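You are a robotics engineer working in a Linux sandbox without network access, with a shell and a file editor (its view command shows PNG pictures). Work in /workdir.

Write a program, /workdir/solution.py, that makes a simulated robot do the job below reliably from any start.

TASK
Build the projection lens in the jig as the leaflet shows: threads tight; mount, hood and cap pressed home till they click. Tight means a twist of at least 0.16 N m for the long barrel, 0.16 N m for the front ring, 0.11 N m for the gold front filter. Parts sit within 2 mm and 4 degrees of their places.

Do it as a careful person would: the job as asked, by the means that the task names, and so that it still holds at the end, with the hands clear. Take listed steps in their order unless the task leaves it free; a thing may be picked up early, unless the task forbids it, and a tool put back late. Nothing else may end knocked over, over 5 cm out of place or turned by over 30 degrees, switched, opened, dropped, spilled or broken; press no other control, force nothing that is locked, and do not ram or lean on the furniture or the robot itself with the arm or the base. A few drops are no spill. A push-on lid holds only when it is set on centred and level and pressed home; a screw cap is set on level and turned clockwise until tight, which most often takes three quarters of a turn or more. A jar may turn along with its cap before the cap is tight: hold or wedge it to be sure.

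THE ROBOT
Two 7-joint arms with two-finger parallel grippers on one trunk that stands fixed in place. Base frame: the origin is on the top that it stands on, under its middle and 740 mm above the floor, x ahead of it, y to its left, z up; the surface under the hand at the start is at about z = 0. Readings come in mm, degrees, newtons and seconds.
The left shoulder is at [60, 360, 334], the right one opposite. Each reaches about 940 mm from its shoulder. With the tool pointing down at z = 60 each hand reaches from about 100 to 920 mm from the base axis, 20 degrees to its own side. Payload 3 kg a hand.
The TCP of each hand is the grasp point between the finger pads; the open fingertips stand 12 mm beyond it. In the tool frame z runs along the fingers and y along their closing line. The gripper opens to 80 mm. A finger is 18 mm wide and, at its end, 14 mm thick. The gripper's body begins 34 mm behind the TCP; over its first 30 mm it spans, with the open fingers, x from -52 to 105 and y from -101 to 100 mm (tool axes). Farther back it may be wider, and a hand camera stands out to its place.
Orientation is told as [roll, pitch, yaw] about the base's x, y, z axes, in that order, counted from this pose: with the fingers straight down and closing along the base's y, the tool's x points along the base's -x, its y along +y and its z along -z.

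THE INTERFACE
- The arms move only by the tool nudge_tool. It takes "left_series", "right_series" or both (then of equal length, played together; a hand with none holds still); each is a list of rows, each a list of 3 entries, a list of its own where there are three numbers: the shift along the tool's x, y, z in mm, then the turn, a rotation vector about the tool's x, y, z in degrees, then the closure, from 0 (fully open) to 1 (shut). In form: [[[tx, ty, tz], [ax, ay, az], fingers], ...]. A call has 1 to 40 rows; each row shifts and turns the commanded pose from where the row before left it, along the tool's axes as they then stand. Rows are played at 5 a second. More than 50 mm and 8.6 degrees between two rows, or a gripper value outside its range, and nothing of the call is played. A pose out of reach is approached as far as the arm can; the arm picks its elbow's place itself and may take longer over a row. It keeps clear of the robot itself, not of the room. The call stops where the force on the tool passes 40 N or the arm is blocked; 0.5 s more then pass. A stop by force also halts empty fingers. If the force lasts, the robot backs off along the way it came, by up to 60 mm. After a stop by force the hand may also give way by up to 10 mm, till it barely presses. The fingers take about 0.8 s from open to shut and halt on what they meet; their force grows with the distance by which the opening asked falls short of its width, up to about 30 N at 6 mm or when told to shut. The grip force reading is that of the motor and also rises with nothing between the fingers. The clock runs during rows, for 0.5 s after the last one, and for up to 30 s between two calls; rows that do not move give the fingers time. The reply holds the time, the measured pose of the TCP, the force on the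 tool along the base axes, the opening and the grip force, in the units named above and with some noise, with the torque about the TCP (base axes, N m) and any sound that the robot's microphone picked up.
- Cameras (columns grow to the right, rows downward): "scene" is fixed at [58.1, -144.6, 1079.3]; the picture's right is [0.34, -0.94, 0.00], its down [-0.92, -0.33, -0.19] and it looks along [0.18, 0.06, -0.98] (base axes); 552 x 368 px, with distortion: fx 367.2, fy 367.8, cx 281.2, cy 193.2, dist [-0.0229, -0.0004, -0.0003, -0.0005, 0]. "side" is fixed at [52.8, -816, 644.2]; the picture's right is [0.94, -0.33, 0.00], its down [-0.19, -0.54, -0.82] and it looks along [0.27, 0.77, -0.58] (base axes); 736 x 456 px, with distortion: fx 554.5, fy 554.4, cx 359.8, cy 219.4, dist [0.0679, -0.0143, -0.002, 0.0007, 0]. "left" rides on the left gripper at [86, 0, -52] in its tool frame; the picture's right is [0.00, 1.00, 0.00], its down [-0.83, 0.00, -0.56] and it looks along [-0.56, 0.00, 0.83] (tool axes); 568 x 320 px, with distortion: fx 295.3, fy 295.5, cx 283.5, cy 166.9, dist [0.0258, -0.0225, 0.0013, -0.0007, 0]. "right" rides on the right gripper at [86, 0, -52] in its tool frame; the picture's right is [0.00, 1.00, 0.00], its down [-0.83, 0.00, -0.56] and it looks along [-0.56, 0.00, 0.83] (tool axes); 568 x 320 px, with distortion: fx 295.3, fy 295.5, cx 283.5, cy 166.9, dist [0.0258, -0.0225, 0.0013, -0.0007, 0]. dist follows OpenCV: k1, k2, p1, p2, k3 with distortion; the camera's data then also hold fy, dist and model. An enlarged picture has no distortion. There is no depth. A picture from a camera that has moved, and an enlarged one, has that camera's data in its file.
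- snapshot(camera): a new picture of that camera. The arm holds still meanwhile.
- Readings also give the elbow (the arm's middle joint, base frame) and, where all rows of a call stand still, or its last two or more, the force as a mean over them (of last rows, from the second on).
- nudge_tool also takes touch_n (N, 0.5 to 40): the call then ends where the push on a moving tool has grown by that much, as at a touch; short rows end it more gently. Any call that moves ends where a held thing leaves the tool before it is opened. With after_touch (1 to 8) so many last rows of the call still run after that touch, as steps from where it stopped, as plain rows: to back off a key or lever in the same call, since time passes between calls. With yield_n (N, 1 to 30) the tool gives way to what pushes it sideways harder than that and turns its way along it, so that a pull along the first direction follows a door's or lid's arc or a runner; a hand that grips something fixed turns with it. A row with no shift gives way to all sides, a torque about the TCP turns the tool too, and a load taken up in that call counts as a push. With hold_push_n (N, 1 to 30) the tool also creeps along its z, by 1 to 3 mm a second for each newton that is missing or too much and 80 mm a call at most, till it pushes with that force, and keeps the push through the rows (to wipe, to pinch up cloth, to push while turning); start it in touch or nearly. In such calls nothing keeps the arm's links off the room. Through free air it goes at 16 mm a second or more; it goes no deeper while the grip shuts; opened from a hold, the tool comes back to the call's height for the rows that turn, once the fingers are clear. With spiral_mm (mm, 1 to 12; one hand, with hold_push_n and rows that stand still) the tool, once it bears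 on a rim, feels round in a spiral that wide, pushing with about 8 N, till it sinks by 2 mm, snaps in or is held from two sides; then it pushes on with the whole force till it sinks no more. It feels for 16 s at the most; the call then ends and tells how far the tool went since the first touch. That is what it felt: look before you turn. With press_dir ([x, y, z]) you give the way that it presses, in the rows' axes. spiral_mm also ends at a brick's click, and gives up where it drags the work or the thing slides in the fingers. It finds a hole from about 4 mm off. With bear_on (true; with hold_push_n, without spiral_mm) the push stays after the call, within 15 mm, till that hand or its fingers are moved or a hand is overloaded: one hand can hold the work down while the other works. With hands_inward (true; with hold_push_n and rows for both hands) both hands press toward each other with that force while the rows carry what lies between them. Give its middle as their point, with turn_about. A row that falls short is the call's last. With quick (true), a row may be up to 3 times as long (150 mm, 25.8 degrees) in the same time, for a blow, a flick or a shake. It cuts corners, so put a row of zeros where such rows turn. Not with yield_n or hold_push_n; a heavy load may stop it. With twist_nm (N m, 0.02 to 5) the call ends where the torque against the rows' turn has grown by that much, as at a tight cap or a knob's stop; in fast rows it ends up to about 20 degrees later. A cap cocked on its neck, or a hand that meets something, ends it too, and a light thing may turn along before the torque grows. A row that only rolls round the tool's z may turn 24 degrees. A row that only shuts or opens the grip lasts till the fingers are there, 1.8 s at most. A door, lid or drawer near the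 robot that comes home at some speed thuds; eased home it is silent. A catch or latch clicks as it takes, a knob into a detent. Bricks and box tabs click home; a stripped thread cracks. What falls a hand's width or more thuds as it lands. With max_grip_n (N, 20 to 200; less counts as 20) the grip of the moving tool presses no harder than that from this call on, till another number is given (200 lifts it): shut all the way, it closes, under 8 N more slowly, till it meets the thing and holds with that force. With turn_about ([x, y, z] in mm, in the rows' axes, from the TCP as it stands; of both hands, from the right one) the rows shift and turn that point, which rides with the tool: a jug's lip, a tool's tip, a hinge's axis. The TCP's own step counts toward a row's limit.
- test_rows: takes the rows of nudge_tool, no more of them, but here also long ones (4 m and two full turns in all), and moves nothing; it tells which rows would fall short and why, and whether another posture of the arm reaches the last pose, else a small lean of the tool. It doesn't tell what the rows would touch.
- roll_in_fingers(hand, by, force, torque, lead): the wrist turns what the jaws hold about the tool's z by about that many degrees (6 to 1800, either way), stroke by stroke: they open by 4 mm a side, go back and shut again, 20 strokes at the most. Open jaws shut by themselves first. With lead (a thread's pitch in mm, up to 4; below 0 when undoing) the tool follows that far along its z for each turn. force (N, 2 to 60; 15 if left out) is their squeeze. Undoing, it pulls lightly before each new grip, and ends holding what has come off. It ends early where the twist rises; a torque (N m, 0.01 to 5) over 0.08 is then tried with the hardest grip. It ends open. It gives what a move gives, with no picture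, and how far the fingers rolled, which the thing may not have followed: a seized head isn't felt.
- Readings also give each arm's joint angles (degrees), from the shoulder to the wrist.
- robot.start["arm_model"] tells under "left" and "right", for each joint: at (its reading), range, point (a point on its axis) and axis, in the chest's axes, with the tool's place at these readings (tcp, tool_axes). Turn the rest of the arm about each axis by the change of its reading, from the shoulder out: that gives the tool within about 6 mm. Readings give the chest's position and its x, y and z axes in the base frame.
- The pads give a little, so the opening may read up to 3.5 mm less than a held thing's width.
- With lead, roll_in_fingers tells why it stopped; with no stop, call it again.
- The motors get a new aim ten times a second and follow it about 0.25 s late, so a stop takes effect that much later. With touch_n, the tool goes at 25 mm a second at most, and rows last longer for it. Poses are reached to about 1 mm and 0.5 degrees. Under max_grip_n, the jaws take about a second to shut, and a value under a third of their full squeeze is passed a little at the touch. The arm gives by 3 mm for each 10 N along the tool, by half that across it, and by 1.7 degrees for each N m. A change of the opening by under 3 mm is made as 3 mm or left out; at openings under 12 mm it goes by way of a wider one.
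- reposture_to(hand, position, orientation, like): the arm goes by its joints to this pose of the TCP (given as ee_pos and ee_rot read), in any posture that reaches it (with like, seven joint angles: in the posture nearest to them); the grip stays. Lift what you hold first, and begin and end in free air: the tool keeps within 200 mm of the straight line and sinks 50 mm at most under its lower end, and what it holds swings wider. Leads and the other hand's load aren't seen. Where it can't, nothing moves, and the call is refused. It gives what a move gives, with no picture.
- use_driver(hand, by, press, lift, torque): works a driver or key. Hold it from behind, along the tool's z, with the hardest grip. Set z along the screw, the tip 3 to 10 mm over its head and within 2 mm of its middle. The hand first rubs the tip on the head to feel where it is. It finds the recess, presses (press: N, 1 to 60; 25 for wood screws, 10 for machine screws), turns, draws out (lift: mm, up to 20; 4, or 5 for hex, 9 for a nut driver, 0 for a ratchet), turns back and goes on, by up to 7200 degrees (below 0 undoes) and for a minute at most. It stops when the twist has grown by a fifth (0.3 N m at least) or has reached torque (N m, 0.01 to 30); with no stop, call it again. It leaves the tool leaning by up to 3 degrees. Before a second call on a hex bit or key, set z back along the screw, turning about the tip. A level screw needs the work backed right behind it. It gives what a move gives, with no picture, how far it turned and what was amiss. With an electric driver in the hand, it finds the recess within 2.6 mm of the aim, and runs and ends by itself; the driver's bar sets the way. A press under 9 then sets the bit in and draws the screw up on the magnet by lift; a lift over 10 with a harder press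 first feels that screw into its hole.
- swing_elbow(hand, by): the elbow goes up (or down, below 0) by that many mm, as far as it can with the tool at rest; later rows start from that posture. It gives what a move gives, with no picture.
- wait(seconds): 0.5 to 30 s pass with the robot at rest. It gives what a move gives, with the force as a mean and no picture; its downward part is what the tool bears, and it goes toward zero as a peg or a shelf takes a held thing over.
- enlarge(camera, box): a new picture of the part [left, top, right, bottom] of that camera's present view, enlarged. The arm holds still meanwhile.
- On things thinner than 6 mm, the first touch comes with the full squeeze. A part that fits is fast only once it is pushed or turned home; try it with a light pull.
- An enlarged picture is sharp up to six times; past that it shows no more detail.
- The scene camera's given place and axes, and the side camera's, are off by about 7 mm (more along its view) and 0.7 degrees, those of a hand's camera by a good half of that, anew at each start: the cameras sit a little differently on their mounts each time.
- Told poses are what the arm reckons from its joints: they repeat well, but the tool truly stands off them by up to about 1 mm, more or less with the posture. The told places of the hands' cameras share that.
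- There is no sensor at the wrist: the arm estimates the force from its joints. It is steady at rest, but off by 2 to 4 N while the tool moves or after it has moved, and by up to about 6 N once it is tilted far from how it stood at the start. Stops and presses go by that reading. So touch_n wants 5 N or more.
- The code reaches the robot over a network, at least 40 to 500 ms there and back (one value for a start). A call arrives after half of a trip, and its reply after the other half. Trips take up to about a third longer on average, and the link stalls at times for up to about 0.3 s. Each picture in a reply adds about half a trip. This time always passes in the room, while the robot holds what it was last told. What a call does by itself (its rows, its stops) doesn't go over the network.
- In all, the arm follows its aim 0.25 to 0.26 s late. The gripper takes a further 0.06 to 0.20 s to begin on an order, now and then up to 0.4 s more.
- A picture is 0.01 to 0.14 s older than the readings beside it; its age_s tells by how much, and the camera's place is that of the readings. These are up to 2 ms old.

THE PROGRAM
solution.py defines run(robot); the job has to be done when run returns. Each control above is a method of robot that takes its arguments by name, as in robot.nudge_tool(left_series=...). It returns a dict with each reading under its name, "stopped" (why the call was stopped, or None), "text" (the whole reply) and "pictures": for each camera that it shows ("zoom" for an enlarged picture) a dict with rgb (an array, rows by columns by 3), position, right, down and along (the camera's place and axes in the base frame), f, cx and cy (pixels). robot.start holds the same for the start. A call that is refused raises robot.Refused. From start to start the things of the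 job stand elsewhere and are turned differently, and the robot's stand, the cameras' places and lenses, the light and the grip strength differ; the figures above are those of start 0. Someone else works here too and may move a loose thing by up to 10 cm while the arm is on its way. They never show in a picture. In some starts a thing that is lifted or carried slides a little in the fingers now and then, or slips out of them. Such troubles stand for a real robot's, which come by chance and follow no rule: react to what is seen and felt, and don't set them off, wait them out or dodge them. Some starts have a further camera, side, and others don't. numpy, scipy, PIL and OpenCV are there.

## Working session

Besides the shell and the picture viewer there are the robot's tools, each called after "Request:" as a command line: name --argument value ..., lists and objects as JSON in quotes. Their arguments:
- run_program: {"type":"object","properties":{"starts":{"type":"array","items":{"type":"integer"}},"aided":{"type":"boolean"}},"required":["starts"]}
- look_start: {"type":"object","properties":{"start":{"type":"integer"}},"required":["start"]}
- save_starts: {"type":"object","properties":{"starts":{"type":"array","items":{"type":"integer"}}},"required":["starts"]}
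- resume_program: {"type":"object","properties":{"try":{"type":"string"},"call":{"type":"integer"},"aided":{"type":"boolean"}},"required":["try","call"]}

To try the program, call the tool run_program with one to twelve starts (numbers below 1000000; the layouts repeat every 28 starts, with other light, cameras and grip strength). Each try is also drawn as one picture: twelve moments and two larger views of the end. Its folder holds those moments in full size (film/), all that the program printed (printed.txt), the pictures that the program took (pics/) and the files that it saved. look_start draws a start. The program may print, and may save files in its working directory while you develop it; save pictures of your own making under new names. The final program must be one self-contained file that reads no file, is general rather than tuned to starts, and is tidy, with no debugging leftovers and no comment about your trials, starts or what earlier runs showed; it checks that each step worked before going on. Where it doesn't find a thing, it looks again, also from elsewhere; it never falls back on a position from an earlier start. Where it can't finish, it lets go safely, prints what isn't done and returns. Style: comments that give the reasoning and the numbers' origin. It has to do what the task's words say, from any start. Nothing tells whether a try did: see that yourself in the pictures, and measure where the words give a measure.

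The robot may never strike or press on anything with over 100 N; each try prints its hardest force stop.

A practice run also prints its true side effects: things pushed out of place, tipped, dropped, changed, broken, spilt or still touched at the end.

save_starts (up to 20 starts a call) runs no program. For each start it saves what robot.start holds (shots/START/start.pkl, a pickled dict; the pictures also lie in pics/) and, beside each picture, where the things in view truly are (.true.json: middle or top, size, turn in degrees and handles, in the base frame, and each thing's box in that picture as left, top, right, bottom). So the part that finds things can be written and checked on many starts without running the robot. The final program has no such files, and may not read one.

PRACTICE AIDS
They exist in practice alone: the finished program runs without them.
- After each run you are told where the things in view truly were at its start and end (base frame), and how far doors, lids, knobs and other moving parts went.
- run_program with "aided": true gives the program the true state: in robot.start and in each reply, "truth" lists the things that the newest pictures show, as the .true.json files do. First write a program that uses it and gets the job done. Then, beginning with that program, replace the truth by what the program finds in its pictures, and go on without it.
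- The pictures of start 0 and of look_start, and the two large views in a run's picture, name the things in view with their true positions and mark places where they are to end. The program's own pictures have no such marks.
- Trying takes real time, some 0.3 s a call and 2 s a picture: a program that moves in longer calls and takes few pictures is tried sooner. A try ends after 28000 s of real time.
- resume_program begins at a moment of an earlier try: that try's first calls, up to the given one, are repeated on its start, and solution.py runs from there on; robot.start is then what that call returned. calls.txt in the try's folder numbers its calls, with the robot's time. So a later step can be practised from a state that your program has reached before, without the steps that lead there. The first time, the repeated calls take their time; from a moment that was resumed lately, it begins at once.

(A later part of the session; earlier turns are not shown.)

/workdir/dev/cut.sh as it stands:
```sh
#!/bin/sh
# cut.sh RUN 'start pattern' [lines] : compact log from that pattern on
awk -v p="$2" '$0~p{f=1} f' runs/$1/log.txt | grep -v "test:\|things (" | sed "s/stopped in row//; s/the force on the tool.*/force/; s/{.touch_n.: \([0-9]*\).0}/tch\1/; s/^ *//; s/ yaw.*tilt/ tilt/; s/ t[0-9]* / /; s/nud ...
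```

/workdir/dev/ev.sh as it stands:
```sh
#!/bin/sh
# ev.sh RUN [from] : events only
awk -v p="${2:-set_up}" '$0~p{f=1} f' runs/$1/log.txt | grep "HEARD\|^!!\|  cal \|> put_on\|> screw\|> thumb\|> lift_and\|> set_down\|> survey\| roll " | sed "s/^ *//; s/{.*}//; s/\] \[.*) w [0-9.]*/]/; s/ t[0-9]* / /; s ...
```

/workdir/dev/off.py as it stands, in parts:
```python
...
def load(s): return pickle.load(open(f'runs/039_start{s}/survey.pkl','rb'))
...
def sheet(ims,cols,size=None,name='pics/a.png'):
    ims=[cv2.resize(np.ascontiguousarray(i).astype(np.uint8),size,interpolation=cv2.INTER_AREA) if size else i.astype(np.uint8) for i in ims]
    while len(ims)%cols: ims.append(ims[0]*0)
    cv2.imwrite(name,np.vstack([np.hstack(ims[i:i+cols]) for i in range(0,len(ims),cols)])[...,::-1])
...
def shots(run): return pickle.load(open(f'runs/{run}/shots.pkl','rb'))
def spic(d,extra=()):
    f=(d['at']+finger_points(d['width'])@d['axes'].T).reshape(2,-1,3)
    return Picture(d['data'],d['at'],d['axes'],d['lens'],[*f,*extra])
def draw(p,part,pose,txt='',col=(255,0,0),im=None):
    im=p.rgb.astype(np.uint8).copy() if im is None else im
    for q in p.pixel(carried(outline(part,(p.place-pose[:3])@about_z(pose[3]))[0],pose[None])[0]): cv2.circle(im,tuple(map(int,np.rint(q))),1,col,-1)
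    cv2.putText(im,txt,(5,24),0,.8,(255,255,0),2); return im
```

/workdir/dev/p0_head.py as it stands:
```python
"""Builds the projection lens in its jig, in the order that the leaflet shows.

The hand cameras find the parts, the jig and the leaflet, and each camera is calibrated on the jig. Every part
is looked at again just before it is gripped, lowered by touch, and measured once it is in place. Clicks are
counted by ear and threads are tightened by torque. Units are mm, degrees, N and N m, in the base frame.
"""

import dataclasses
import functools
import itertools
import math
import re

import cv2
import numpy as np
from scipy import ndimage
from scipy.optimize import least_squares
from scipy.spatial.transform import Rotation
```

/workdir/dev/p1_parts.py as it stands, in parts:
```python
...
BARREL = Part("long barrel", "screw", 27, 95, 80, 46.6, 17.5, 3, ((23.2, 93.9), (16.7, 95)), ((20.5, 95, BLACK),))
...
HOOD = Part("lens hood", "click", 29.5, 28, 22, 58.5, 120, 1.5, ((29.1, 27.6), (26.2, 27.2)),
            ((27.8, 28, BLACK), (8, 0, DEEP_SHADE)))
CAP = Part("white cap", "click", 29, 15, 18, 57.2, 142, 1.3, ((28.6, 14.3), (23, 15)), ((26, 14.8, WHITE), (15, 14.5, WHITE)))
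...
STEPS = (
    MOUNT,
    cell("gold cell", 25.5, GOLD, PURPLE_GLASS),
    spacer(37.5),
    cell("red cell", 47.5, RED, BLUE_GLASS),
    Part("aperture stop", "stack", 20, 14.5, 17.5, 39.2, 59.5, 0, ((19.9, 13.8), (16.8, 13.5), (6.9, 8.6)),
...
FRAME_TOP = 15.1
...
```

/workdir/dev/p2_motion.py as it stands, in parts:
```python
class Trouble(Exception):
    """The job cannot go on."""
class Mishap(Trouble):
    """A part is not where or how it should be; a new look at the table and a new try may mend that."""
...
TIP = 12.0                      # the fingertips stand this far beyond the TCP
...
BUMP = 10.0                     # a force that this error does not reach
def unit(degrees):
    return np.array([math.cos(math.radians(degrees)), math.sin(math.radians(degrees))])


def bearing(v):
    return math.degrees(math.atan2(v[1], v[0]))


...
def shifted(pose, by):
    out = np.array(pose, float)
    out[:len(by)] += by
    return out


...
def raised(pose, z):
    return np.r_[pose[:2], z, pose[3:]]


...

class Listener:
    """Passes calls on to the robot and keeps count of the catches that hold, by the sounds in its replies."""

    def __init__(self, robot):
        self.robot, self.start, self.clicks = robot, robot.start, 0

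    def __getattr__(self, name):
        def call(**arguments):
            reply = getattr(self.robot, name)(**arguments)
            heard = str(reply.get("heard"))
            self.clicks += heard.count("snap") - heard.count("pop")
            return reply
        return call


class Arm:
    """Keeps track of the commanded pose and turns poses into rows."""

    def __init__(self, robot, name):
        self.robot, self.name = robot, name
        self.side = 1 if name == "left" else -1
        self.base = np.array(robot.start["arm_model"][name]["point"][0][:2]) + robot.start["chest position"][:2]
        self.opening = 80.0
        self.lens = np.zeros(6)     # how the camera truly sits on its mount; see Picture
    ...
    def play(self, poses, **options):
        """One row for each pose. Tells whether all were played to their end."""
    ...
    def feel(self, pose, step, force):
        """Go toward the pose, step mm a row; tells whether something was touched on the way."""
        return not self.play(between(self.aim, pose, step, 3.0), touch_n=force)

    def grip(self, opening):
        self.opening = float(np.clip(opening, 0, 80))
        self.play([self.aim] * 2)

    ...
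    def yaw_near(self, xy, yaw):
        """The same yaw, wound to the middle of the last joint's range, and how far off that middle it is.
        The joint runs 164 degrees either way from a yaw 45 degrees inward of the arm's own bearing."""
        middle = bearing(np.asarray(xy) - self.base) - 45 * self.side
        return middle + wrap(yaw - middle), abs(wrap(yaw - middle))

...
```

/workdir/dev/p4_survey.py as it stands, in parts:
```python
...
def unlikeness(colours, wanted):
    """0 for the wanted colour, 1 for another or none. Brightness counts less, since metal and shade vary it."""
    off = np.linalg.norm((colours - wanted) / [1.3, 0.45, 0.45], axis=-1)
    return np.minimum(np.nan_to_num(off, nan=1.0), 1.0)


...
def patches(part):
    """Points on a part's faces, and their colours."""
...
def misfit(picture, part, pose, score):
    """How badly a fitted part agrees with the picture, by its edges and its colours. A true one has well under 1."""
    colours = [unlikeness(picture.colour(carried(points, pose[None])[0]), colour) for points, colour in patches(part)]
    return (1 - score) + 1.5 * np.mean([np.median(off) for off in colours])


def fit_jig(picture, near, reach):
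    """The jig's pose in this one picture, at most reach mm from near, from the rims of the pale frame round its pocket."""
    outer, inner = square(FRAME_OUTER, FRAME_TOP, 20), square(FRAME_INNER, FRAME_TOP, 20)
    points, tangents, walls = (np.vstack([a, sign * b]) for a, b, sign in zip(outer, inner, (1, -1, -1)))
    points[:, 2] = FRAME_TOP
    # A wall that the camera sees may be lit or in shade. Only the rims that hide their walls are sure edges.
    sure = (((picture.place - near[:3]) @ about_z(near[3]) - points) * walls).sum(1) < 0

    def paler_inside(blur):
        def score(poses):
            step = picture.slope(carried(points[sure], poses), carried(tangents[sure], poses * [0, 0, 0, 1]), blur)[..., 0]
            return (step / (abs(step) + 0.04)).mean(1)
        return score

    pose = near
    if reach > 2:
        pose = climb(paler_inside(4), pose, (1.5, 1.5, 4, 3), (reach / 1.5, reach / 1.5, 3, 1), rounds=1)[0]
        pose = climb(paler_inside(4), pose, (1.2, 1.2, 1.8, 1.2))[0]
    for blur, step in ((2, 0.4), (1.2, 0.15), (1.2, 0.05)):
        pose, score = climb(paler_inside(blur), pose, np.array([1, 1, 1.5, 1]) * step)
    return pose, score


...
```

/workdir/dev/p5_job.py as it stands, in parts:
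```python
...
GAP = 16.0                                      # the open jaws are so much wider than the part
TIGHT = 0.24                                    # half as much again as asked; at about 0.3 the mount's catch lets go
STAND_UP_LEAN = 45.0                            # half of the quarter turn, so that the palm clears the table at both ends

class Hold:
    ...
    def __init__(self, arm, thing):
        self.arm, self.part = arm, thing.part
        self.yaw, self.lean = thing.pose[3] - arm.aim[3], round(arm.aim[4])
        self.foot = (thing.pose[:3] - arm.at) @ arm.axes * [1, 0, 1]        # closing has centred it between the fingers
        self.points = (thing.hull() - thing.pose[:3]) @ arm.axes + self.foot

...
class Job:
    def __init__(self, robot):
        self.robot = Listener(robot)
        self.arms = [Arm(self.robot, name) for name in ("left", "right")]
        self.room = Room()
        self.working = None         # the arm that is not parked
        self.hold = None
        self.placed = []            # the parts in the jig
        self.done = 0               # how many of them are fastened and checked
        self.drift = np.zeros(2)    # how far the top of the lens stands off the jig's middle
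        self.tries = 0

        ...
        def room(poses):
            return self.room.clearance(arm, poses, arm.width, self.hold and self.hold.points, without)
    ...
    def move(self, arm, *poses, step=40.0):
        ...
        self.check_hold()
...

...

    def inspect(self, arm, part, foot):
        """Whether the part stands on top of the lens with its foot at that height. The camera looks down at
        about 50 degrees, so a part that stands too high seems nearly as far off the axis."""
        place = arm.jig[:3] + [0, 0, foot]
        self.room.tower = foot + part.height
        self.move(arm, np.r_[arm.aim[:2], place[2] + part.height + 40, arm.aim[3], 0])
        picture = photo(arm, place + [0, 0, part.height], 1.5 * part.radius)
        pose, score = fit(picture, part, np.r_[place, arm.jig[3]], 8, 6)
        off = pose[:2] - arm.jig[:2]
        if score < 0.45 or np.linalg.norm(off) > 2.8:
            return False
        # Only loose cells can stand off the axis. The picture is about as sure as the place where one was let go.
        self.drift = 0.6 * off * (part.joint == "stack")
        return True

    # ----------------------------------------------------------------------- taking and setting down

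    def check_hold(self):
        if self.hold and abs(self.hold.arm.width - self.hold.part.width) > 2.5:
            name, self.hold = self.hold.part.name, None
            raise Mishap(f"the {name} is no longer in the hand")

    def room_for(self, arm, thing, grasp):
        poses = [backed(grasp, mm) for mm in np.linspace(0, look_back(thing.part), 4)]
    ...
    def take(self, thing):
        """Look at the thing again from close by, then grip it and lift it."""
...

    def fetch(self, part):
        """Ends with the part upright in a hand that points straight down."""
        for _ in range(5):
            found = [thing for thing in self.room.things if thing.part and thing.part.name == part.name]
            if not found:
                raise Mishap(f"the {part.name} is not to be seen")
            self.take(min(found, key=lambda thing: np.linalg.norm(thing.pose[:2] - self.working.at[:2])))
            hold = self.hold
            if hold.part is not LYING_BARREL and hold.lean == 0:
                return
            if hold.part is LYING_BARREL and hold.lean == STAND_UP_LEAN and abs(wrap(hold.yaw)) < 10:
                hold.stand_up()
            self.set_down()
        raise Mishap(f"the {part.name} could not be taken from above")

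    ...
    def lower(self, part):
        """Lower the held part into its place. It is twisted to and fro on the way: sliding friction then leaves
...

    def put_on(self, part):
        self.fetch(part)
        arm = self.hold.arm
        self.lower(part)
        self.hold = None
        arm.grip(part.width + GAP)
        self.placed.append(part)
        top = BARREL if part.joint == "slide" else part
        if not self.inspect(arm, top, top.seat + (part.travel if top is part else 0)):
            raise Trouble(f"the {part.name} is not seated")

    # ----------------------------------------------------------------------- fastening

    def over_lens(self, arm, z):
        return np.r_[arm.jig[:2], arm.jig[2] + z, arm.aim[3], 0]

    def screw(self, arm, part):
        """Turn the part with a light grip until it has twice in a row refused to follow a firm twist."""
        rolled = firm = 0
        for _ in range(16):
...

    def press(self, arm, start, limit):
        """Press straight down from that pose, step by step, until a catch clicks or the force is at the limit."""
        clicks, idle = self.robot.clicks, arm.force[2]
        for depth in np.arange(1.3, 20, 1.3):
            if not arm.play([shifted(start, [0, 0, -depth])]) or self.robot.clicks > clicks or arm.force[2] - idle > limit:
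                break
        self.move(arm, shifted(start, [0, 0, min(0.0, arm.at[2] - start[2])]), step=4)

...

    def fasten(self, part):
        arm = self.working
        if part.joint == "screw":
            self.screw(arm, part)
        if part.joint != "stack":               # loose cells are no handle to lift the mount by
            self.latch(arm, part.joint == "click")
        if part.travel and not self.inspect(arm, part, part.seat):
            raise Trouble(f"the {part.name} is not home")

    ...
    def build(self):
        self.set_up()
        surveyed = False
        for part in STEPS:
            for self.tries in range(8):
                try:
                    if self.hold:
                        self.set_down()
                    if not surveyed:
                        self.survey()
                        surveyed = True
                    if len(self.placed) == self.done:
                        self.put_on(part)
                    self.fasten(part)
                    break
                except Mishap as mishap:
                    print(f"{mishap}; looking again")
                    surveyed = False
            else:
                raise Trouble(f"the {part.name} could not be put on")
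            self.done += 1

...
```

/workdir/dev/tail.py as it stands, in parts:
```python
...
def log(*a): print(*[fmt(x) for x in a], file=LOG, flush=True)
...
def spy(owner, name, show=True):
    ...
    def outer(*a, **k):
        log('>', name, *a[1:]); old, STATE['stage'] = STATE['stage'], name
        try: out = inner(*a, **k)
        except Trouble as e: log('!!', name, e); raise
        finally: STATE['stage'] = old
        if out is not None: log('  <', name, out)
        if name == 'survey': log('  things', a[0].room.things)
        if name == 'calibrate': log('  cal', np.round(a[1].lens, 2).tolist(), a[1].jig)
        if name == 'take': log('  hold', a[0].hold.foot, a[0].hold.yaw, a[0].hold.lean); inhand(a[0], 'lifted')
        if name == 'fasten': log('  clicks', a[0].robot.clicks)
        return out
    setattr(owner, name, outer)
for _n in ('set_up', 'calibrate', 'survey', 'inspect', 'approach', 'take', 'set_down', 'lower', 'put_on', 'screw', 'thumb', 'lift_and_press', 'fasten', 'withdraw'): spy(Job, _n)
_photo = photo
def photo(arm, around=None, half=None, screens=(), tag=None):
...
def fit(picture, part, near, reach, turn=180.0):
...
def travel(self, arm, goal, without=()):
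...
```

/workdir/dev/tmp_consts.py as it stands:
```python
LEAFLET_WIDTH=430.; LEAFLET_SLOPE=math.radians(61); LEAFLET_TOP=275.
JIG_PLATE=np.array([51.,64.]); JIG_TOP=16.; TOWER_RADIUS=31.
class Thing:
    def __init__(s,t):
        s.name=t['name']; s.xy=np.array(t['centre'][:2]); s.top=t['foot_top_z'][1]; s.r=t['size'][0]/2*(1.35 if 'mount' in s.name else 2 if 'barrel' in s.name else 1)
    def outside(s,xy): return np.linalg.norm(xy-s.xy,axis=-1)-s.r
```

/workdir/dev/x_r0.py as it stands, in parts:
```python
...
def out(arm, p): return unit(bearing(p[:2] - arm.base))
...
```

```bash
cd /workdir; cat runs/*/log.txt runs/*/printed.txt 2>/dev/null | grep -o "HEARD [a-z ,;']*" | sed 's/ *$//; s/ it has.*//; s/ stopped.*//; s/ the twist.*//' | sort | uniq -c; grep -rh -i "heard\|sound" runs/0[0-3]*/printed.txt | grep -v HEARD | cut -c1-200 | sort | uniq -c | sort -rn | head -8; dev/cut.sh 044_start117 '> lower white cap' 40 120 | sed 's/ T ([^)]*)//; s/\] \[[^]]*\] F/] F/' | tail -28
```

```text
     31 HEARD pop
     43 HEARD snap
      2 HEARD snap, pop
#850 r 12 tch5 [388.7 -120.4 160.7] F [-0.9 0.1 1.2] w 56.40 12: force
#851 r 2 [388.8 -120.4 160.6] F [-0.9 0.3 0.4] w 73.50 
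> inspect R white cap 143.30
#852 r 1 [388.6 -120.5 198.2] F [-0.5 0.0 0.5] w 73.50 
truth white lens cap (390.00 -120.00 151.00) (143.00 158.00) tilt 0 rel [-1.2 -0.5 47.2]
fit white cap [389.0 -120.1 143.1 -0.5] 0.60 misfit 0.46
< inspect True
> fasten white cap
> thumb R white cap
#854 r 1 [389.0 -119.7 177.5] F [0.1 0.3 2.1] w 73.50 
#855 r 2 [389.0 -119.7 177.5] F [-0.3 0.2 1.6] w 41.50 
#856 r 2 [388.7 -120.4 170.9] F [-0.4 -0.3 0.8] w 41.50 
#857 r 1 [388.6 -120.3 170.4] F [0.2 -0.6 0.2] w 41.50 
#858 r 1 [388.6 -120.3 170.3] F [0.0 -0.8 2.7] w 41.50 
#859 r 1 [389.0 -120.5 170.1] F [-1.7 -0.1 7.3] w 41.50 
#860 r 1 [388.8 -120.7 170.1] F [-1.1 1.1 9.0] w 41.50 
#861 r 1 [388.5 -120.5 168.9] F [-1.4 0.0 12.0] w 41.50 HEARD snap 
#862 r 2 [388.6 -120.4 169.0] F [-1.5 0.0 2.7] w 41.50 
#863 r 1 [388.5 -120.9 178.3] F [-2.0 0.6 -1.3] w 41.50 
#864 r 2 [388.6 -120.8 178.4] F [-1.8 0.6 -1.0] w 73.50 
> inspect R white cap 142
#865 r 1 [389.3 -120.0 196.8] F [-1.9 -0.8 0.5] w 73.50 
truth white lens cap (390.00 -120.00 149.00) (142.00 157.00) tilt 0 rel [-0.3 -0.4 47.8]
fit white cap [388.8 -120.2 141.8 -0.5] 0.60 misfit 0.46
< inspect True
clicks 3
> withdraw
#868 r 14 [498.6 -479.7 351.7] F [-1.8 1.6 1.7] w 73.50 
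```

```bash
cd /workdir; cat > dev/t21.py <<'E'
import re,glob,numpy as np,sys
f=lambda s:np.array([float(x) for x in s.split(',')])
for run in sorted(glob.glob(sys.argv[1] if len(sys.argv)>1 else 'runs/04[1-6]*')):
    try: L=open(run+'/log.txt').read().split('\n')
    except: continue
    last=None;out=[];n=0;stage=''
    for i,l in enumerate(L):
        if l.startswith('> '): stage=l
        m=re.search(r'truth (.*?) \(.*tilt (\S+) rel \[(.*)\]',l)
        if not m: continue
        if L[i-1].startswith('  hold'): last=(m[1],f(m[3]),m[2],L[i-1])
        elif last and stage.startswith('> lower') and m[1]==last[0]:
            d=f(m[3])-last[1]; n+=1
            if abs(d).max()>1.3 or (m[2] not in('0','1','None') ): out.append('%s %s->%s tilt %s->%s'%(m[1],last[1],f(m[3]),last[2],m[2]))
    print(run[5:],n,out)
E
python3 dev/t21.py
```

```text
041_start110 6 []
041_start111 8 []
041_start112 7 []
042_start111 0 []
042_start113 0 []
042_start114 0 []
042_start115 0 []
043_start110 9 []
043_start111 9 []
043_start112 6 ['spacer ring [ 0.3 -0.4 10.6]->[0.7 1.  9.9] tilt 0->0']
043_start114 9 []
044_start116 13 ['orange trim ring [ 2.4 -1.4  8. ]->[2.1 0.4 7.9] tilt 0->0']
044_start117 16 []
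044_start118 12 []
044_start119 11 []
045_start116 0 []
045_start118 0 []
045_start119 0 []
045_start120 0 []
046_start118 15 []
```

```bash
cd /workdir; cat > dev/t22.py <<'E'
import re,glob,numpy as np,sys
f=lambda s:np.array([float(x) for x in s.split(',')])
for run in sorted(glob.glob(sys.argv[1] if len(sys.argv)>1 else 'runs/04[1-6]*')):
    try: L=open(run+'/log.txt').read().split('\n')
    except: continue
    out=[];n=0
    for i,l in enumerate(L):
        h=re.match(r'  hold \[(.*)\] (\S+) (\S+)',l)
        if h: hold=(f(h[1]),float(h[3])); continue
        m=re.search(r'truth (.*?) \((.*?)\) \((.*?)\).*tilt (\S+) rel \[(.*)\]',l)
        if m and (L[i-1].startswith('  hold')) and hold[1]==0:
            ft=f(m[3]); rel=f(m[5]); c=f(m[2]); d=rel+[0,0,c[2]-ft[0]]-hold[0]; n+=1
            if abs(d).max()>1.6 or m[4] not in ('0','1','None'): out.append('%s %s tilt %s'%(m[1],d.round(1),m[4]))
    print(run[5:],n,out)
E
python3 dev/t22.py; grep -h "no longer in\|is not where" runs/04*/printed.txt | sort | uniq -c
```

```text
041_start110 6 ['square lens mount [ 1.9  0.9 -0.2] tilt 0', 'spacer ring [-1.7 -0.2 -0.3] tilt 0', 'red lens cell [ 2.   0.7 -0.4] tilt 0']
041_start111 8 []
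041_start112 7 []
042_start111 0 []
042_start113 0 []
042_start114 0 []
042_start115 0 []
043_start110 10 ['square lens mount [2.2 0.2 0.4] tilt 0', 'gold lens cell [2.4 1.  0.9] tilt 0', 'spacer ring [2.2 0.2 1.3] tilt 0', 'red lens cell [2.2 0.6 1.1] tilt 0', 'aperture stop [1.8 0.2 0.7] tilt 0', 'spacer ring [ 2.2  0.4 -0.2] tilt 0', 'blue lens cell [2.1 0.2 0. ] tilt 0', 'long barrel [-1.2  0.3  2.3] tilt 91']
043_start111 9 []
043_start112 6 []
043_start114 9 []
044_start116 13 ['orange trim ring [ 2.4 -1.4 -1.2] tilt 0']
044_start117 16 []
044_start118 13 ['long barrel [1.4 0.1 3.7] tilt 92']
044_start119 12 ['long barrel [ 0.3 -0.8  2.9] tilt 92']
045_start116 0 []
045_start118 0 []
045_start119 0 []
045_start120 0 []
046_start118 16 ['long barrel [ 0.2 -0.4  1.9] tilt 91']
      3 the gold cell is not where it was seen; looking again
      1 the long barrel is not where it was seen; looking again
      1 the spacer ring is not where it was seen; looking again
```

```bash
cd /workdir; cat dev/off.py; cat > dev/t23.py <<'E'
import sys; sys.path.insert(0,'dev')
from off import *
S=shots(sys.argv[1]); ims=[]
for s in S:
    if s['tag']!='hover': continue
    part=STEPS[s['placed']]; p=spic(s); foot=s['at']+s['axes']@s['foot']
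    yaw=s['jig'][3]
    pose,score=fit(p,part,np.r_[foot,yaw],7,8)
    print(part.name.ljust(18),np.round((pose[:3]-foot)@s['axes'],1),'%.2f'%score)
    ims.append(draw(p,part,pose))
sheet(ims[::2][:8] if len(sys.argv)<3 else ims)
E
python3 dev/t23.py 046_start118
```

```text
import pickle,json,glob,numpy as np,cv2,sys,time,os
os.chdir('/workdir')
for f in ('p0_head.py','p1_parts.py' if os.path.exists('dev/p1_parts.py') else 'tmp_consts.py','p2_motion.py','p3_vision.py','p4_survey.py'): exec(compile(open('dev/'+f).read(),f,'exec'))
def load(s): return pickle.load(open(f'runs/039_start{s}/survey.pkl','rb'))
def pic(d,lens=np.zeros(6)): return Picture(d['data'],lens,d['fingers'])
def sheet(ims,cols,size=None,name='pics/a.png'):
    ims=[cv2.resize(np.ascontiguousarray(i).astype(np.uint8),size,interpolation=cv2.INTER_AREA) if size else i.astype(np.uint8) for i in ims]
    while len(ims)%cols: ims.append(ims[0]*0)
    cv2.imwrite(name,np.vstack([np.hstack(ims[i:i+cols]) for i in range(0,len(ims),cols)])[...,::-1])
np.set_printoptions(suppress=True,linewidth=200)
PART={p.name:p for p in STEPS}
def shots(run): return pickle.load(open(f'runs/{run}/shots.pkl','rb'))
def spic(d,extra=()):
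    f=(d['at']+finger_points(d['width'])@d['axes'].T).reshape(2,-1,3)
    return Picture(d['data'],d['at'],d['axes'],d['lens'],[*f,*extra])
def draw(p,part,pose,txt='',col=(255,0,0),im=None):
    im=p.rgb.astype(np.uint8).copy() if im is None else im
    for q in p.pixel(carried(outline(part,(p.place-pose[:3])@about_z(pose[3]))[0],pose[None])[0]): cv2.circle(im,tuple(map(int,np.rint(q))),1,col,-1)
    cv2.putText(im,txt,(5,24),0,.8,(255,255,0),2); return im
square mount       [ 0.7 -0.4 -0. ] 0.53
gold cell          [ 0.1 -0.2  0. ] 0.72
spacer ring        [-0.2 -0.2 -0. ] 0.66
red cell           [-0.6 -0.3 -0. ] 0.73
aperture stop      [-0.4  0.1 -0. ] 0.73
green cell         [ 0.1 -0.1  0. ] 0.69
spacer ring        [-0.  -0.1 -0. ] 0.67
blue cell          [-1.  -0.1  0. ] 0.67
long barrel        [-0.4  0.5 -0. ] 0.28
aperture ring      [-0.  0. -0.] 0.47
orange trim ring   [ 0.3 -0.2  0. ] 0.58
focus ring         [-0.2 -0.3  0. ] 0.46
front ring         [11.1 -1.6  0. ] 0.41
gold front filter  [ 0.  -0.2 -0. ] 0.73
lens hood          [-0.4 -0.3 -0. ] 0.43Traceback (most recent call last):
  File "/workdir/dev/t23.py", line 11, in <module>
    sheet(ims[::2][:8] if len(sys.argv)<3 else ims)
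    ~~~~~^^^^^^^^^^^^^^^^^^^^^^^^^^^^^^^^^^^^^^^^^^
TypeError: sheet() missing 1 required positional argument: 'cols'
```

```bash
cd /workdir; sed -i 's/^sheet(.*/sheet([ims[i] for i in (0,1,8,9,11,12,13,14)],4,(380,214))/' dev/t23.py; python3 dev/t23.py 046_start118 >/dev/null
```

```text
(no output)
```

View /workdir/pics/a.png

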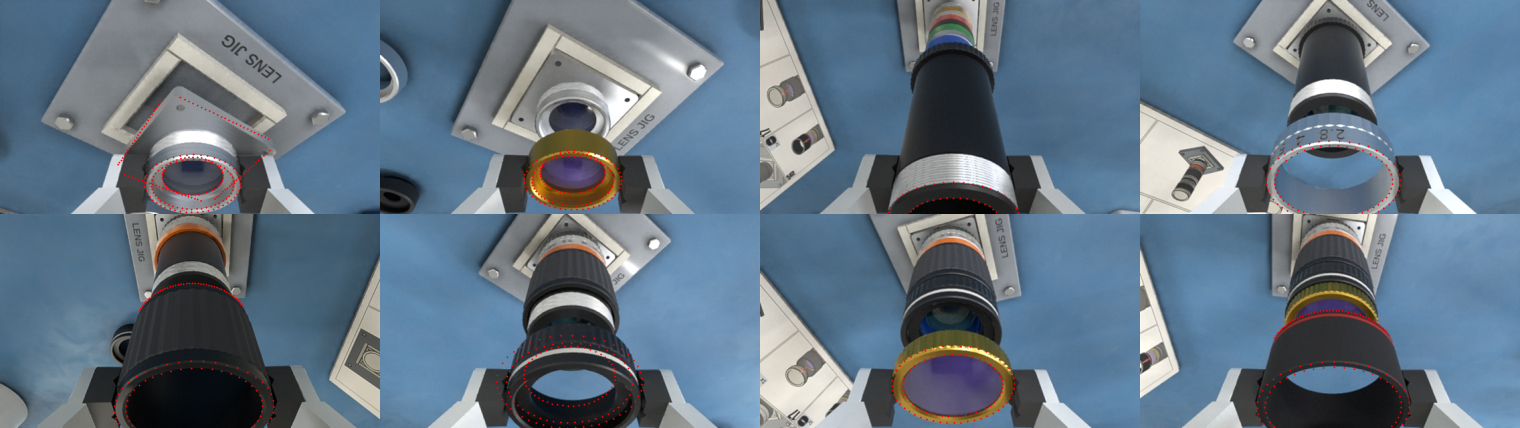

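```bash
cd /workdir; for r in runs/039_start10[0-9] runs/04[1-6]*; do echo $(basename $r) $(stat -c %y $r/calls.txt | cut -c9-19) $(ls -tr --time-style=+%H:%M:%S -l $r/pics 2>/dev/null| sed -n '2p;$p' | awk '{print $6}') $(tail -1 $r/calls.txt); done | column -t | tail -31
```

```text
bash: column: command not found
```

```bash
cd /workdir; for r in runs/039_start10[09] runs/04[1-6]*; do echo $(basename $r) $(stat -c %y $r/solution.py | cut -c9-16) $(stat -c %y $r/log.txt 2>/dev/null| cut -c12-16) $(stat -c %y $r/calls.txt | cut -c12-16) $(tail -1 $r/calls.txt | cut -d' ' -f1,2); done
```

```text
039_start100 29 05:56 05:57 00:00 102 131.5
039_start109 29 05:56 05:58 00:00 102 110.4
041_start110 29 06:25 06:30 00:00 287 319.6
041_start111 29 06:25 06:33 00:00 472 445.1
041_start112 29 06:25 06:32 00:00 419 463.4
042_start111 29 06:35 06:39 00:00 289 407.0
042_start113 29 06:35 06:39 00:00 268 395.6
042_start114 29 06:35 06:39 00:00 280 418.0
042_start115 29 06:35 06:39 00:00 254 448.3
043_start110 29 06:42 06:56 00:00 488 601.5
043_start111 29 06:42 06:51 00:00 428 475.0
043_start112 29 06:42 06:59 00:00 1486 904.5
043_start114 29 06:42 06:53 00:00 724 648.3
044_start116 29 07:12 07:59 00:00 1123 1193.6
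044_start117 29 07:12 08:06 00:00 868 1285.7
044_start118 29 07:12 09:29 00:00 12674 4813.1
044_start119 29 07:12 07:55 00:00 776 1162.0
045_start116 29 09:40 09:40 00:00 5 10.2
045_start118 29 09:40 09:40 00:00 5 10.8
045_start119 29 09:40 09:40 00:00 5 8.8
045_start120 29 09:40 09:40 00:00 5 8.6
046_start118 29 09:41 10:40 00:00 1012 1572.0
```

```bash
cd /workdir; ls . shots | tr '\n' ' '; ls shots/5 shots/5/pics | tr '\n' ' '; python3 - <<'E'
import json,glob
f=sorted(glob.glob('/workdir/shots/5/pics/*scene.true.json'))[0]
d=json.load(open(f)); d=d if isinstance(d,list) else d.get('things',d)
print([t for t in d if 'leaf' in t['name'] or 'gold l' in t['name']])
E
ls pics | tr '\n' ' '
```

```text
.: NOTES.md __pycache__ cal.pkl cal2.pkl dev e33.npy log.txt old pics runs shots solution.py start0 t10.py t11.py t12.py t13.py t14.py t15.py t16.py t17.py t18.py t6.py t7.py t8.py t9.py  shots: 0 1 10 11 12 13 14 15 16 17 18 19 2 20 21 22 23 24 25 26 27 3 4 5 6 7 8 9 shots/5: pics start.pkl  shots/5/pics: 000_left.json 000_left.png 000_left.true.json 000_right.json 000_right.png 000_right.true.json 000_scene.json 000_scene.png 000_scene.true.json 000_side.json 000_side.png 000_side.true.json [{'name': 'gold lens cell', 'centre': [229.0, -87.0, 8.0], 'size': [40.0, 40.0, 16.0], 'yaw': -90.0, 'tilt': 0, 'foot_top_z': [0.0, 17.0], 'box': [275, 230, 294, 248]}]
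a.png b.png map.png scenes0.png scenes1.png scenes2.png scenes3.png sides.png 
```

```bash
cd /workdir; python3 - <<'E'
import json,glob,cv2,numpy as np
ims=[]
for s in range(28):
    f=f'/workdir/shots/{s}/pics/000_side.png'
    try: d=json.load(open(f.replace('.png','.true.json')))
    except: continue
    d=d if isinstance(d,list) else d.get('things',d)
    b=[t['box'] for t in d if 'leaflet' in t['name']]
    if b: 
        l,t,r,bt=b[0]; ims.append((s,r-l,bt-t))
print(ims)
E
```

```text
[]
```

```bash
cd /workdir; cat > dev/t24.py <<'E'
import cv2,glob,numpy as np,json
ims=[]
for s in range(28):
    im=cv2.imread(f'shots/{s}/pics/000_scene.png'); d=json.load(open(f'shots/{s}/pics/000_scene.json'))
    if s==0: print(d.keys())
    P=np.array(d['position']);A=np.array([d['right'],d['down'],d['along']]).T
    u,v=np.meshgrid(np.linspace(420,-420,336),np.linspace(310,-20,132))
    X=np.stack([565+v*np.cos(1.06),u,v*np.sin(1.06)],-1); q=(X-P)@A
    px=(d['f']*q[...,:2]/q[...,2:]+[d['cx'],d['cy']]).astype(np.float32)
    ims.append(cv2.remap(im,px,None,cv2.INTER_CUBIC))
cv2.imwrite('pics/a.png',np.vstack([np.hstack(ims[i:i+4]) for i in range(0,28,4)]))
E
python3 dev/t24.py
```

```text
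dict_keys(['position', 'right', 'down', 'along', 'f', 'cx', 'cy', 'fy', 'dist', 'model', 'age_s'])
```

View /workdir/pics/a.png

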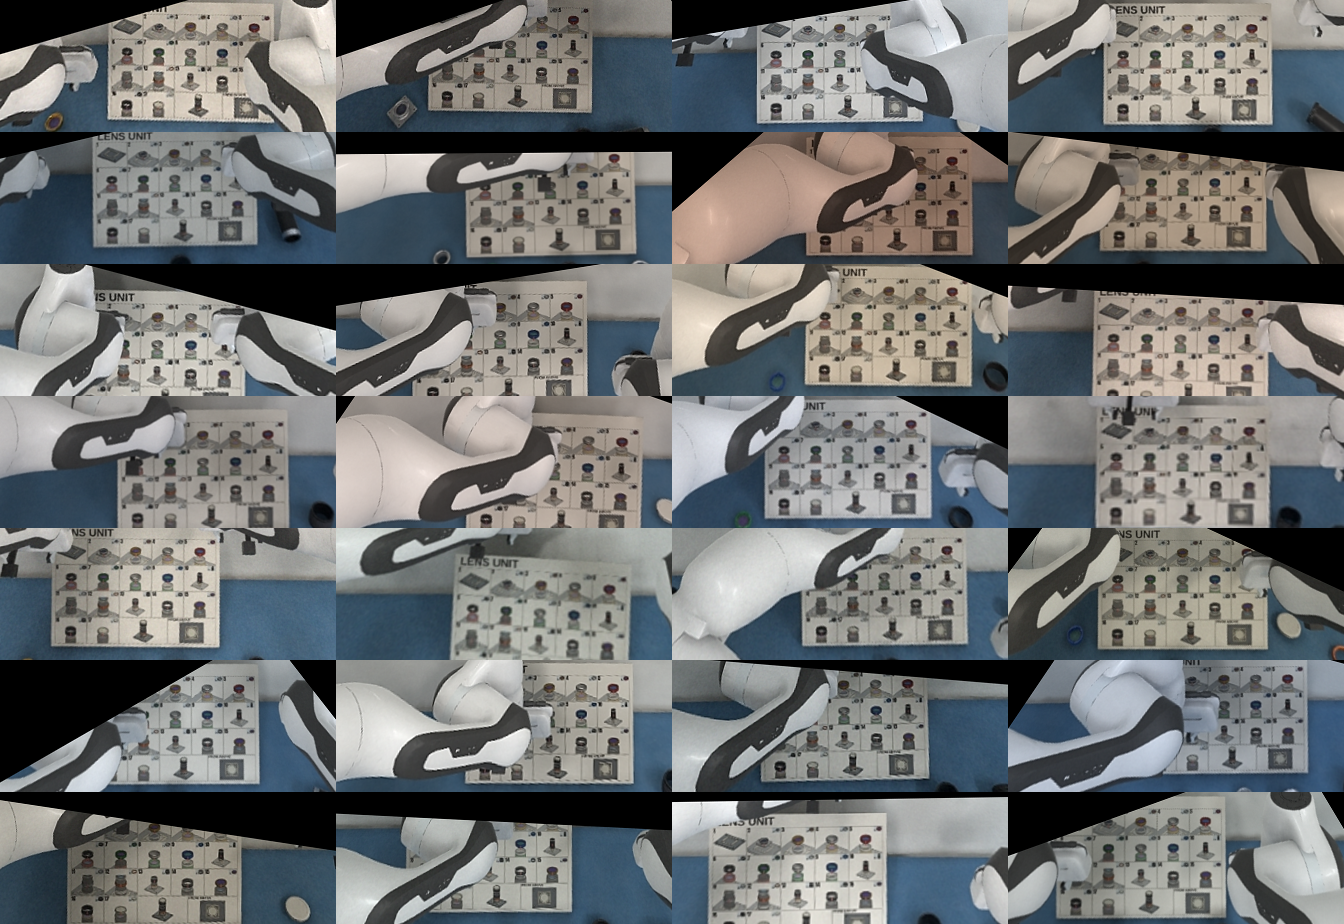

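```bash
cd /workdir; cp -r dev old/dev_046 2>/dev/null; python3 - <<'E'
import re
p='dev/p2_motion.py'; s=open(p).read()
a=s.index('class Listener:'); b=s.index('class Arm:')
s=s[:a]+'''class Listener:
    """Passes calls on to the robot and counts the sounds in its replies: a catch snaps as it takes and pops as it springs."""

    def __init__(self, robot):
        self.robot, self.start = robot, robot.start
        self.snaps = self.pops = 0

    def __getattr__(self, name):
        def call(**arguments):
            reply = getattr(self.robot, name)(**arguments)
            self.snaps += str(reply.get("heard")).count("snap")
            self.pops += str(reply.get("heard")).count("pop")
            return reply
        return call


'''+s[b:]
open(p,'w').write(s)

p='dev/p5_job.py'; s=open(p).read()
s=s.replace('''STAND_UP_LEAN = 45.0 ''','''SAG = 0.3                                       # pressing down, the arm yields outward by this share of what it yields upward
STAND_UP_LEAN = 45.0 ''')
s=s.replace('''        self.arm, self.part = arm, thing.part
        self.yaw,''','''        self.arm, self.part, self.origin = arm, thing.part, arm.aim
        self.yaw,''')
a=s.index('    def inspect(self'); b=s.index('    # ----------------------------------------------------------------------- taking and setting')
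s=s[:a]+'''    def inspect(self, arm, part, foot):
        """Whether the part stands in the lens with its foot at that height. The camera looks down at about 50 degrees,
        so a part that stands too high seems nearly as far off the axis. A glint may hide a rim from one side."""
        place, top = arm.jig[:3] + [0, 0, foot], max(self.room.tower, foot + part.height)
        for turn in (0, 60):
            self.move(arm, raised(arm.aim, arm.jig[2] + top + 40))
            if turn:
                self.move(arm, shifted(arm.aim, [0, 0, 0, turn]))
            picture = photo(arm, place + [0, 0, part.height], 1.5 * part.radius)
            if part.joint == "slide":
                off, seen = np.zeros(2), shows_near_side(picture, part, place)
            else:
                pose, score = fit(picture, part, np.r_[place, arm.jig[3]], 8, 6)
                off = pose[:2] - arm.jig[:2]
                seen = score > 0.45 and np.linalg.norm(off) < 2.8
            if seen:
                # Only loose cells can stand off the axis. The picture is about as sure as the place where one was let go.
                self.room.tower, self.drift = top, 0.6 * off * (part.joint == "stack")
                return True
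        return False

'''+s[b:]
a=s.index('    def put_on(self'); b=s.index('    # ----------------------------------------------------------------------- fastening')
s=s[:a]+'''    def take_off(self, hold, grasp):
        """Take a part that sits badly back off the lens, if it is still where it was let go."""
        arm = hold.arm
        self.move(arm, shifted(grasp, [0, 0, 25]))
        if not arm.feel(shifted(grasp, [0, 0, 1]), 2.0, BUMP):
            arm.grip(0)
            if abs(arm.width - hold.part.width) < 1.5:
                self.hold = hold
            else:
                arm.grip(80)
        self.move(arm, raised(arm.aim, arm.jig[2] + max(self.room.tower, FRAME_TOP) + hold.part.grip + 25), step=8)

    def put_on(self, part):
        if part in self.lost and not self.loose(part):      # what slips out above the lens may fall into its place
            arm = self.working
            self.travel(arm, np.r_[arm.jig[:2], self.room.tower + part.height + 40, arm.yaw_near(arm.jig[:2], 0)[0], 0])
            if self.inspect(arm, part, part.seat + part.travel):
                return
        self.fetch(part)
        self.lower(part)
        hold, self.hold = self.hold, None
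        arm, grasp = hold.arm, hold.arm.aim
        arm.grip(part.width + GAP)
        if not self.inspect(arm, part, part.seat + part.travel):
            self.lost.append(part)
            self.take_off(hold, grasp)
            raise Mishap(f"the {part.name} is not seated")

'''+s[b:]
a=s.index('    def press(self'); b=s.index('    def fasten(self')
s=s[:a]+'''    def press(self, arm, start, idle, limit, upright=None):
        """Press down from that pose, step by step, till a catch clicks or is passed (they are 1.3 mm deep) or the force
        is at the limit. Tells where the hand got to. A sideways push of 3 N on top of the lens springs the mount's
        catch, so the arm's sag is made up for, and a hand that grips the lens is steered to where that stands upright."""
        snaps, inward = self.robot.snaps, -unit(bearing(start[:2] - arm.base))
        steer, touched = np.zeros(2), None
        for z in start[2] - np.arange(0, 18, 1.2):
            sag = 0.0 if touched is None else SAG * (arm.at[2] - z)
            if not arm.play([raised(shifted(start, steer + sag * inward), z)]) or self.robot.snaps > snaps:
                break
            if arm.force[2] - idle > limit or (touched is not None and touched - arm.at[2] > 1.1):
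                break
            if touched is None and arm.force[2] - idle > 2.5:
                touched = arm.at[2]
            if upright is not None:
                steer += 0.6 * (upright - arm.at)[:2]
        reached = arm.at
        arm.play([raised(start, reached[2])] * 2)
        return reached

    def push_home(self, arm, part, lift):
        """Grip the part where it stands and press it home; tells whether a catch clicked. One that has sprung only
        takes again once it has been lifted by 3 mm. The mount's pocket is 5 mm deep."""
        self.move(arm, self.over_lens(arm, part.seat + 1 + part.grip), step=15)
        arm.grip(0)
        snaps, start, upright, idle = self.robot.snaps, arm.aim, arm.at, arm.force[2]
        for lift in (lift, True, True):
            for rise in range(2, 8 * lift):
                arm.play([shifted(start, [0, 0, rise])])
                if arm.at[2] - upright[2] > 3:
                    break
            reached = self.press(arm, shifted(start, [0, 0, 1.3 if lift else -1.2]), idle, 24, upright)    # the pads slip at about 28 N
            if self.robot.snaps > snaps:
                break
            # Pressed flat on its seat, the lens has drawn the hand to where it truly stands upright.
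            start, upright = shifted(start, reached - upright), reached
        arm.grip(part.width + GAP)
        return self.robot.snaps > snaps

    def thumb(self, arm, part):
        """Press on the part's rim with both fingertips, which bear more force than a grip does."""
        top = part.seat + 1.5 + part.height + TIP
        self.move(arm, self.over_lens(arm, top + 8))
        arm.grip(2 * part.rims[0][0] - 16)
        self.move(arm, self.over_lens(arm, top + 1.5), step=5)
        self.press(arm, arm.aim, arm.force[2], 33)      # one step short of the 40 N that stop a call
        self.move(arm, self.over_lens(arm, top + 8))
        arm.grip(part.width + GAP)

    def latch(self, arm, fresh):
        """Go on until every catch in the lens has been heard to click and not to spring since. A twist or a
        sideways load on the tall lens easily springs the mount's catch. fresh: the top part is yet to be pressed home."""
        top = [part for part in self.placed if part.joint != "slide"][-1]
        wanted = sum(part.joint == "click" for part in self.placed)
        # The cap's catch may be too weak to lift the lens by.
        for attempt, handle in enumerate([top, HOOD if top is CAP else top] * 4):
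            if self.robot.snaps - self.robot.pops >= wanted:
                return
            if not self.push_home(arm, handle, attempt > 0 or not fresh):
                self.thumb(arm, top)
        if self.robot.snaps - self.robot.pops < wanted:
            raise Trouble("a catch does not click")

'''+s[b:]
s=s.replace('''            name, self.hold = self.hold.part.name, None
            raise Mishap(f"the {name} is no longer in the hand")''','''            self.lost.append(self.hold.part)
            self.hold = None
            raise Mishap(f"the {self.lost[-1].name} is no longer in the hand")''')
s=s.replace('''        self.done = 0               # how''','''        self.lost = []              # those that have left the hand other than into their places
        self.done = 0               # how''')
s=s.replace('''    def fetch(self, part):''','''    def loose(self, part):
        return [thing for thing in self.room.things if thing.part and thing.part.name == part.name]

    def fetch(self, part):''')
s=s.replace('''            found = [thing for thing in self.room.things if thing.part and thing.part.name == part.name]
            if not found:
                raise Mishap(f"the {part.name} is not to be seen")
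            self.take(min(found, key''','''            if not self.loose(part):
                raise Mishap(f"the {part.name} is not to be seen")
            self.take(min(self.loose(part), key''')
s=s.replace('''                        self.put_on(part)
''','''                        self.put_on(part)
                        self.placed.append(part)
''')
s=s.replace('''        if part.travel and not self.inspect(arm, part, part.seat):''','''        self.room.tower -= part.travel
        if part.travel and not self.inspect(arm, part, part.seat):''')
open(p,'w').write(s)

p='dev/p3_vision.py'; s=open(p).read()
s=s.replace('''def fit_jig(''','''def shows_near_side(picture, part, place):
    """Whether a ring that sits on the barrel there shows its colour. The barrel hides all but its near side."""
    points, colour = patches(part)[0]
    points = points + place
    nearest = np.argsort(np.linalg.norm(points - picture.place, axis=1))[:len(points) // 3]
    return np.median(unlikeness(picture.colour(points[nearest]), colour)) < 1.01


def fit_jig(''')
open(p,'w').write(s)

p='dev/tail.py'; s=open(p).read()
s=s.replace("a[0].robot.clicks","a[0].robot.snaps - a[0].robot.pops").replace("'lift_and_press'","'push_home', 'take_off'")
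open(p,'w').write(s)
E
sed -i 's/> lift_and\\|/> push_home\\|> take_off\\|/; s/s\/> lift_and_press.\*\/LP\/;/s\/> push_home.*True\/LP\/; s\/> push_home.*False\/P\/;/' dev/ev.sh; cat dev/ev.sh | tail -1 | cut -c1-200
cat > dev/t25.py <<'E'
import sys; sys.path.insert(0,'dev')
from off import *
for run in sys.argv[1:]:
  res=[];t0=time.time()
  for s in shots(run):
    if s['tag']!='take': continue
    part=STEPS[s['placed']]
    if part is BARREL: continue
    p=spic(s); near=np.r_[s['around'][:2],s['jig'][2],0]
    m={}
    for q in {q.name:q for q in STEPS}.values():
        if abs(q.radius-part.radius)<4 and q is not BARREL:
            pose,score=fit(p,q,near,10,45); m[q.name]=misfit(p,q,pose,score)
    own=m.pop(part.name); r=min(m,key=m.get)
    res.append('%s %.2f/%s %.2f'%(part.name[:5],own,r[:5],m[r]))
  print(run,'%.0fs'%(time.time()-t0),' | '.join(res))
E
python3 dev/t25.py 046_start118 044_start117 044_start116
```

```text
awk -v p="${2:-set_up}" '$0~p{f=1} f' runs/$1/log.txt | grep "HEARD\|^!!\|  cal \|> put_on\|> screw\|> thumb\|> push_home\|> take_off\|> set_down\|> survey\| roll " | sed "s/^ *//; s/{.*}//; s/\] \[.*
046_start118 1s squar 0.46/space 0.77 | gold  2.37/space 1.79 | gold  0.37/green 1.01 | space 0.30/squar 1.24 | red c 0.53/space 1.28 | apert 0.50/space 1.45 | green 0.59/gold  1.10 | space 0.35/squar 1.20 | blue  0.66/space 1.42 | apert 0.23/orang 1.15 | orang 0.45/apert 1.20 | focus 0.87/lens  1.34 | front 0.58/lens  1.32 | gold  0.41/orang 1.70 | lens  0.45/front 1.32
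044_start117 1s squar 0.49/space 0.84 | gold  0.35/green 1.01 | space 0.44/squar 1.28 | red c 0.56/space 1.33 | apert 0.38/space 1.59 | green 0.67/gold  1.21 | space 0.56/squar 1.34 | blue  0.59/space 1.36 | apert 0.23/orang 1.15 | orang 1.06/apert 1.31 | focus 0.53/lens  0.93 | front 0.52/apert 1.31 | gold  1.13/apert 1.52 | lens  0.46/front 1.38 | white 0.44/apert 1.45
044_start116 1s squar 0.45/space 0.75 | gold  0.45/green 1.10 | gold  0.43/green 1.09 | space 0.58/squar 1.26 | red c 0.53/space 1.37 | apert 0.48/space 1.36 | green 0.64/gold  1.17 | space 0.47/squar 1.31 | blue  0.67/space 1.39 | apert 0.30/orang 1.19 | orang 0.50/apert 1.22 | orang 0.40/apert 1.20 | focus 0.50/lens  1.11
```

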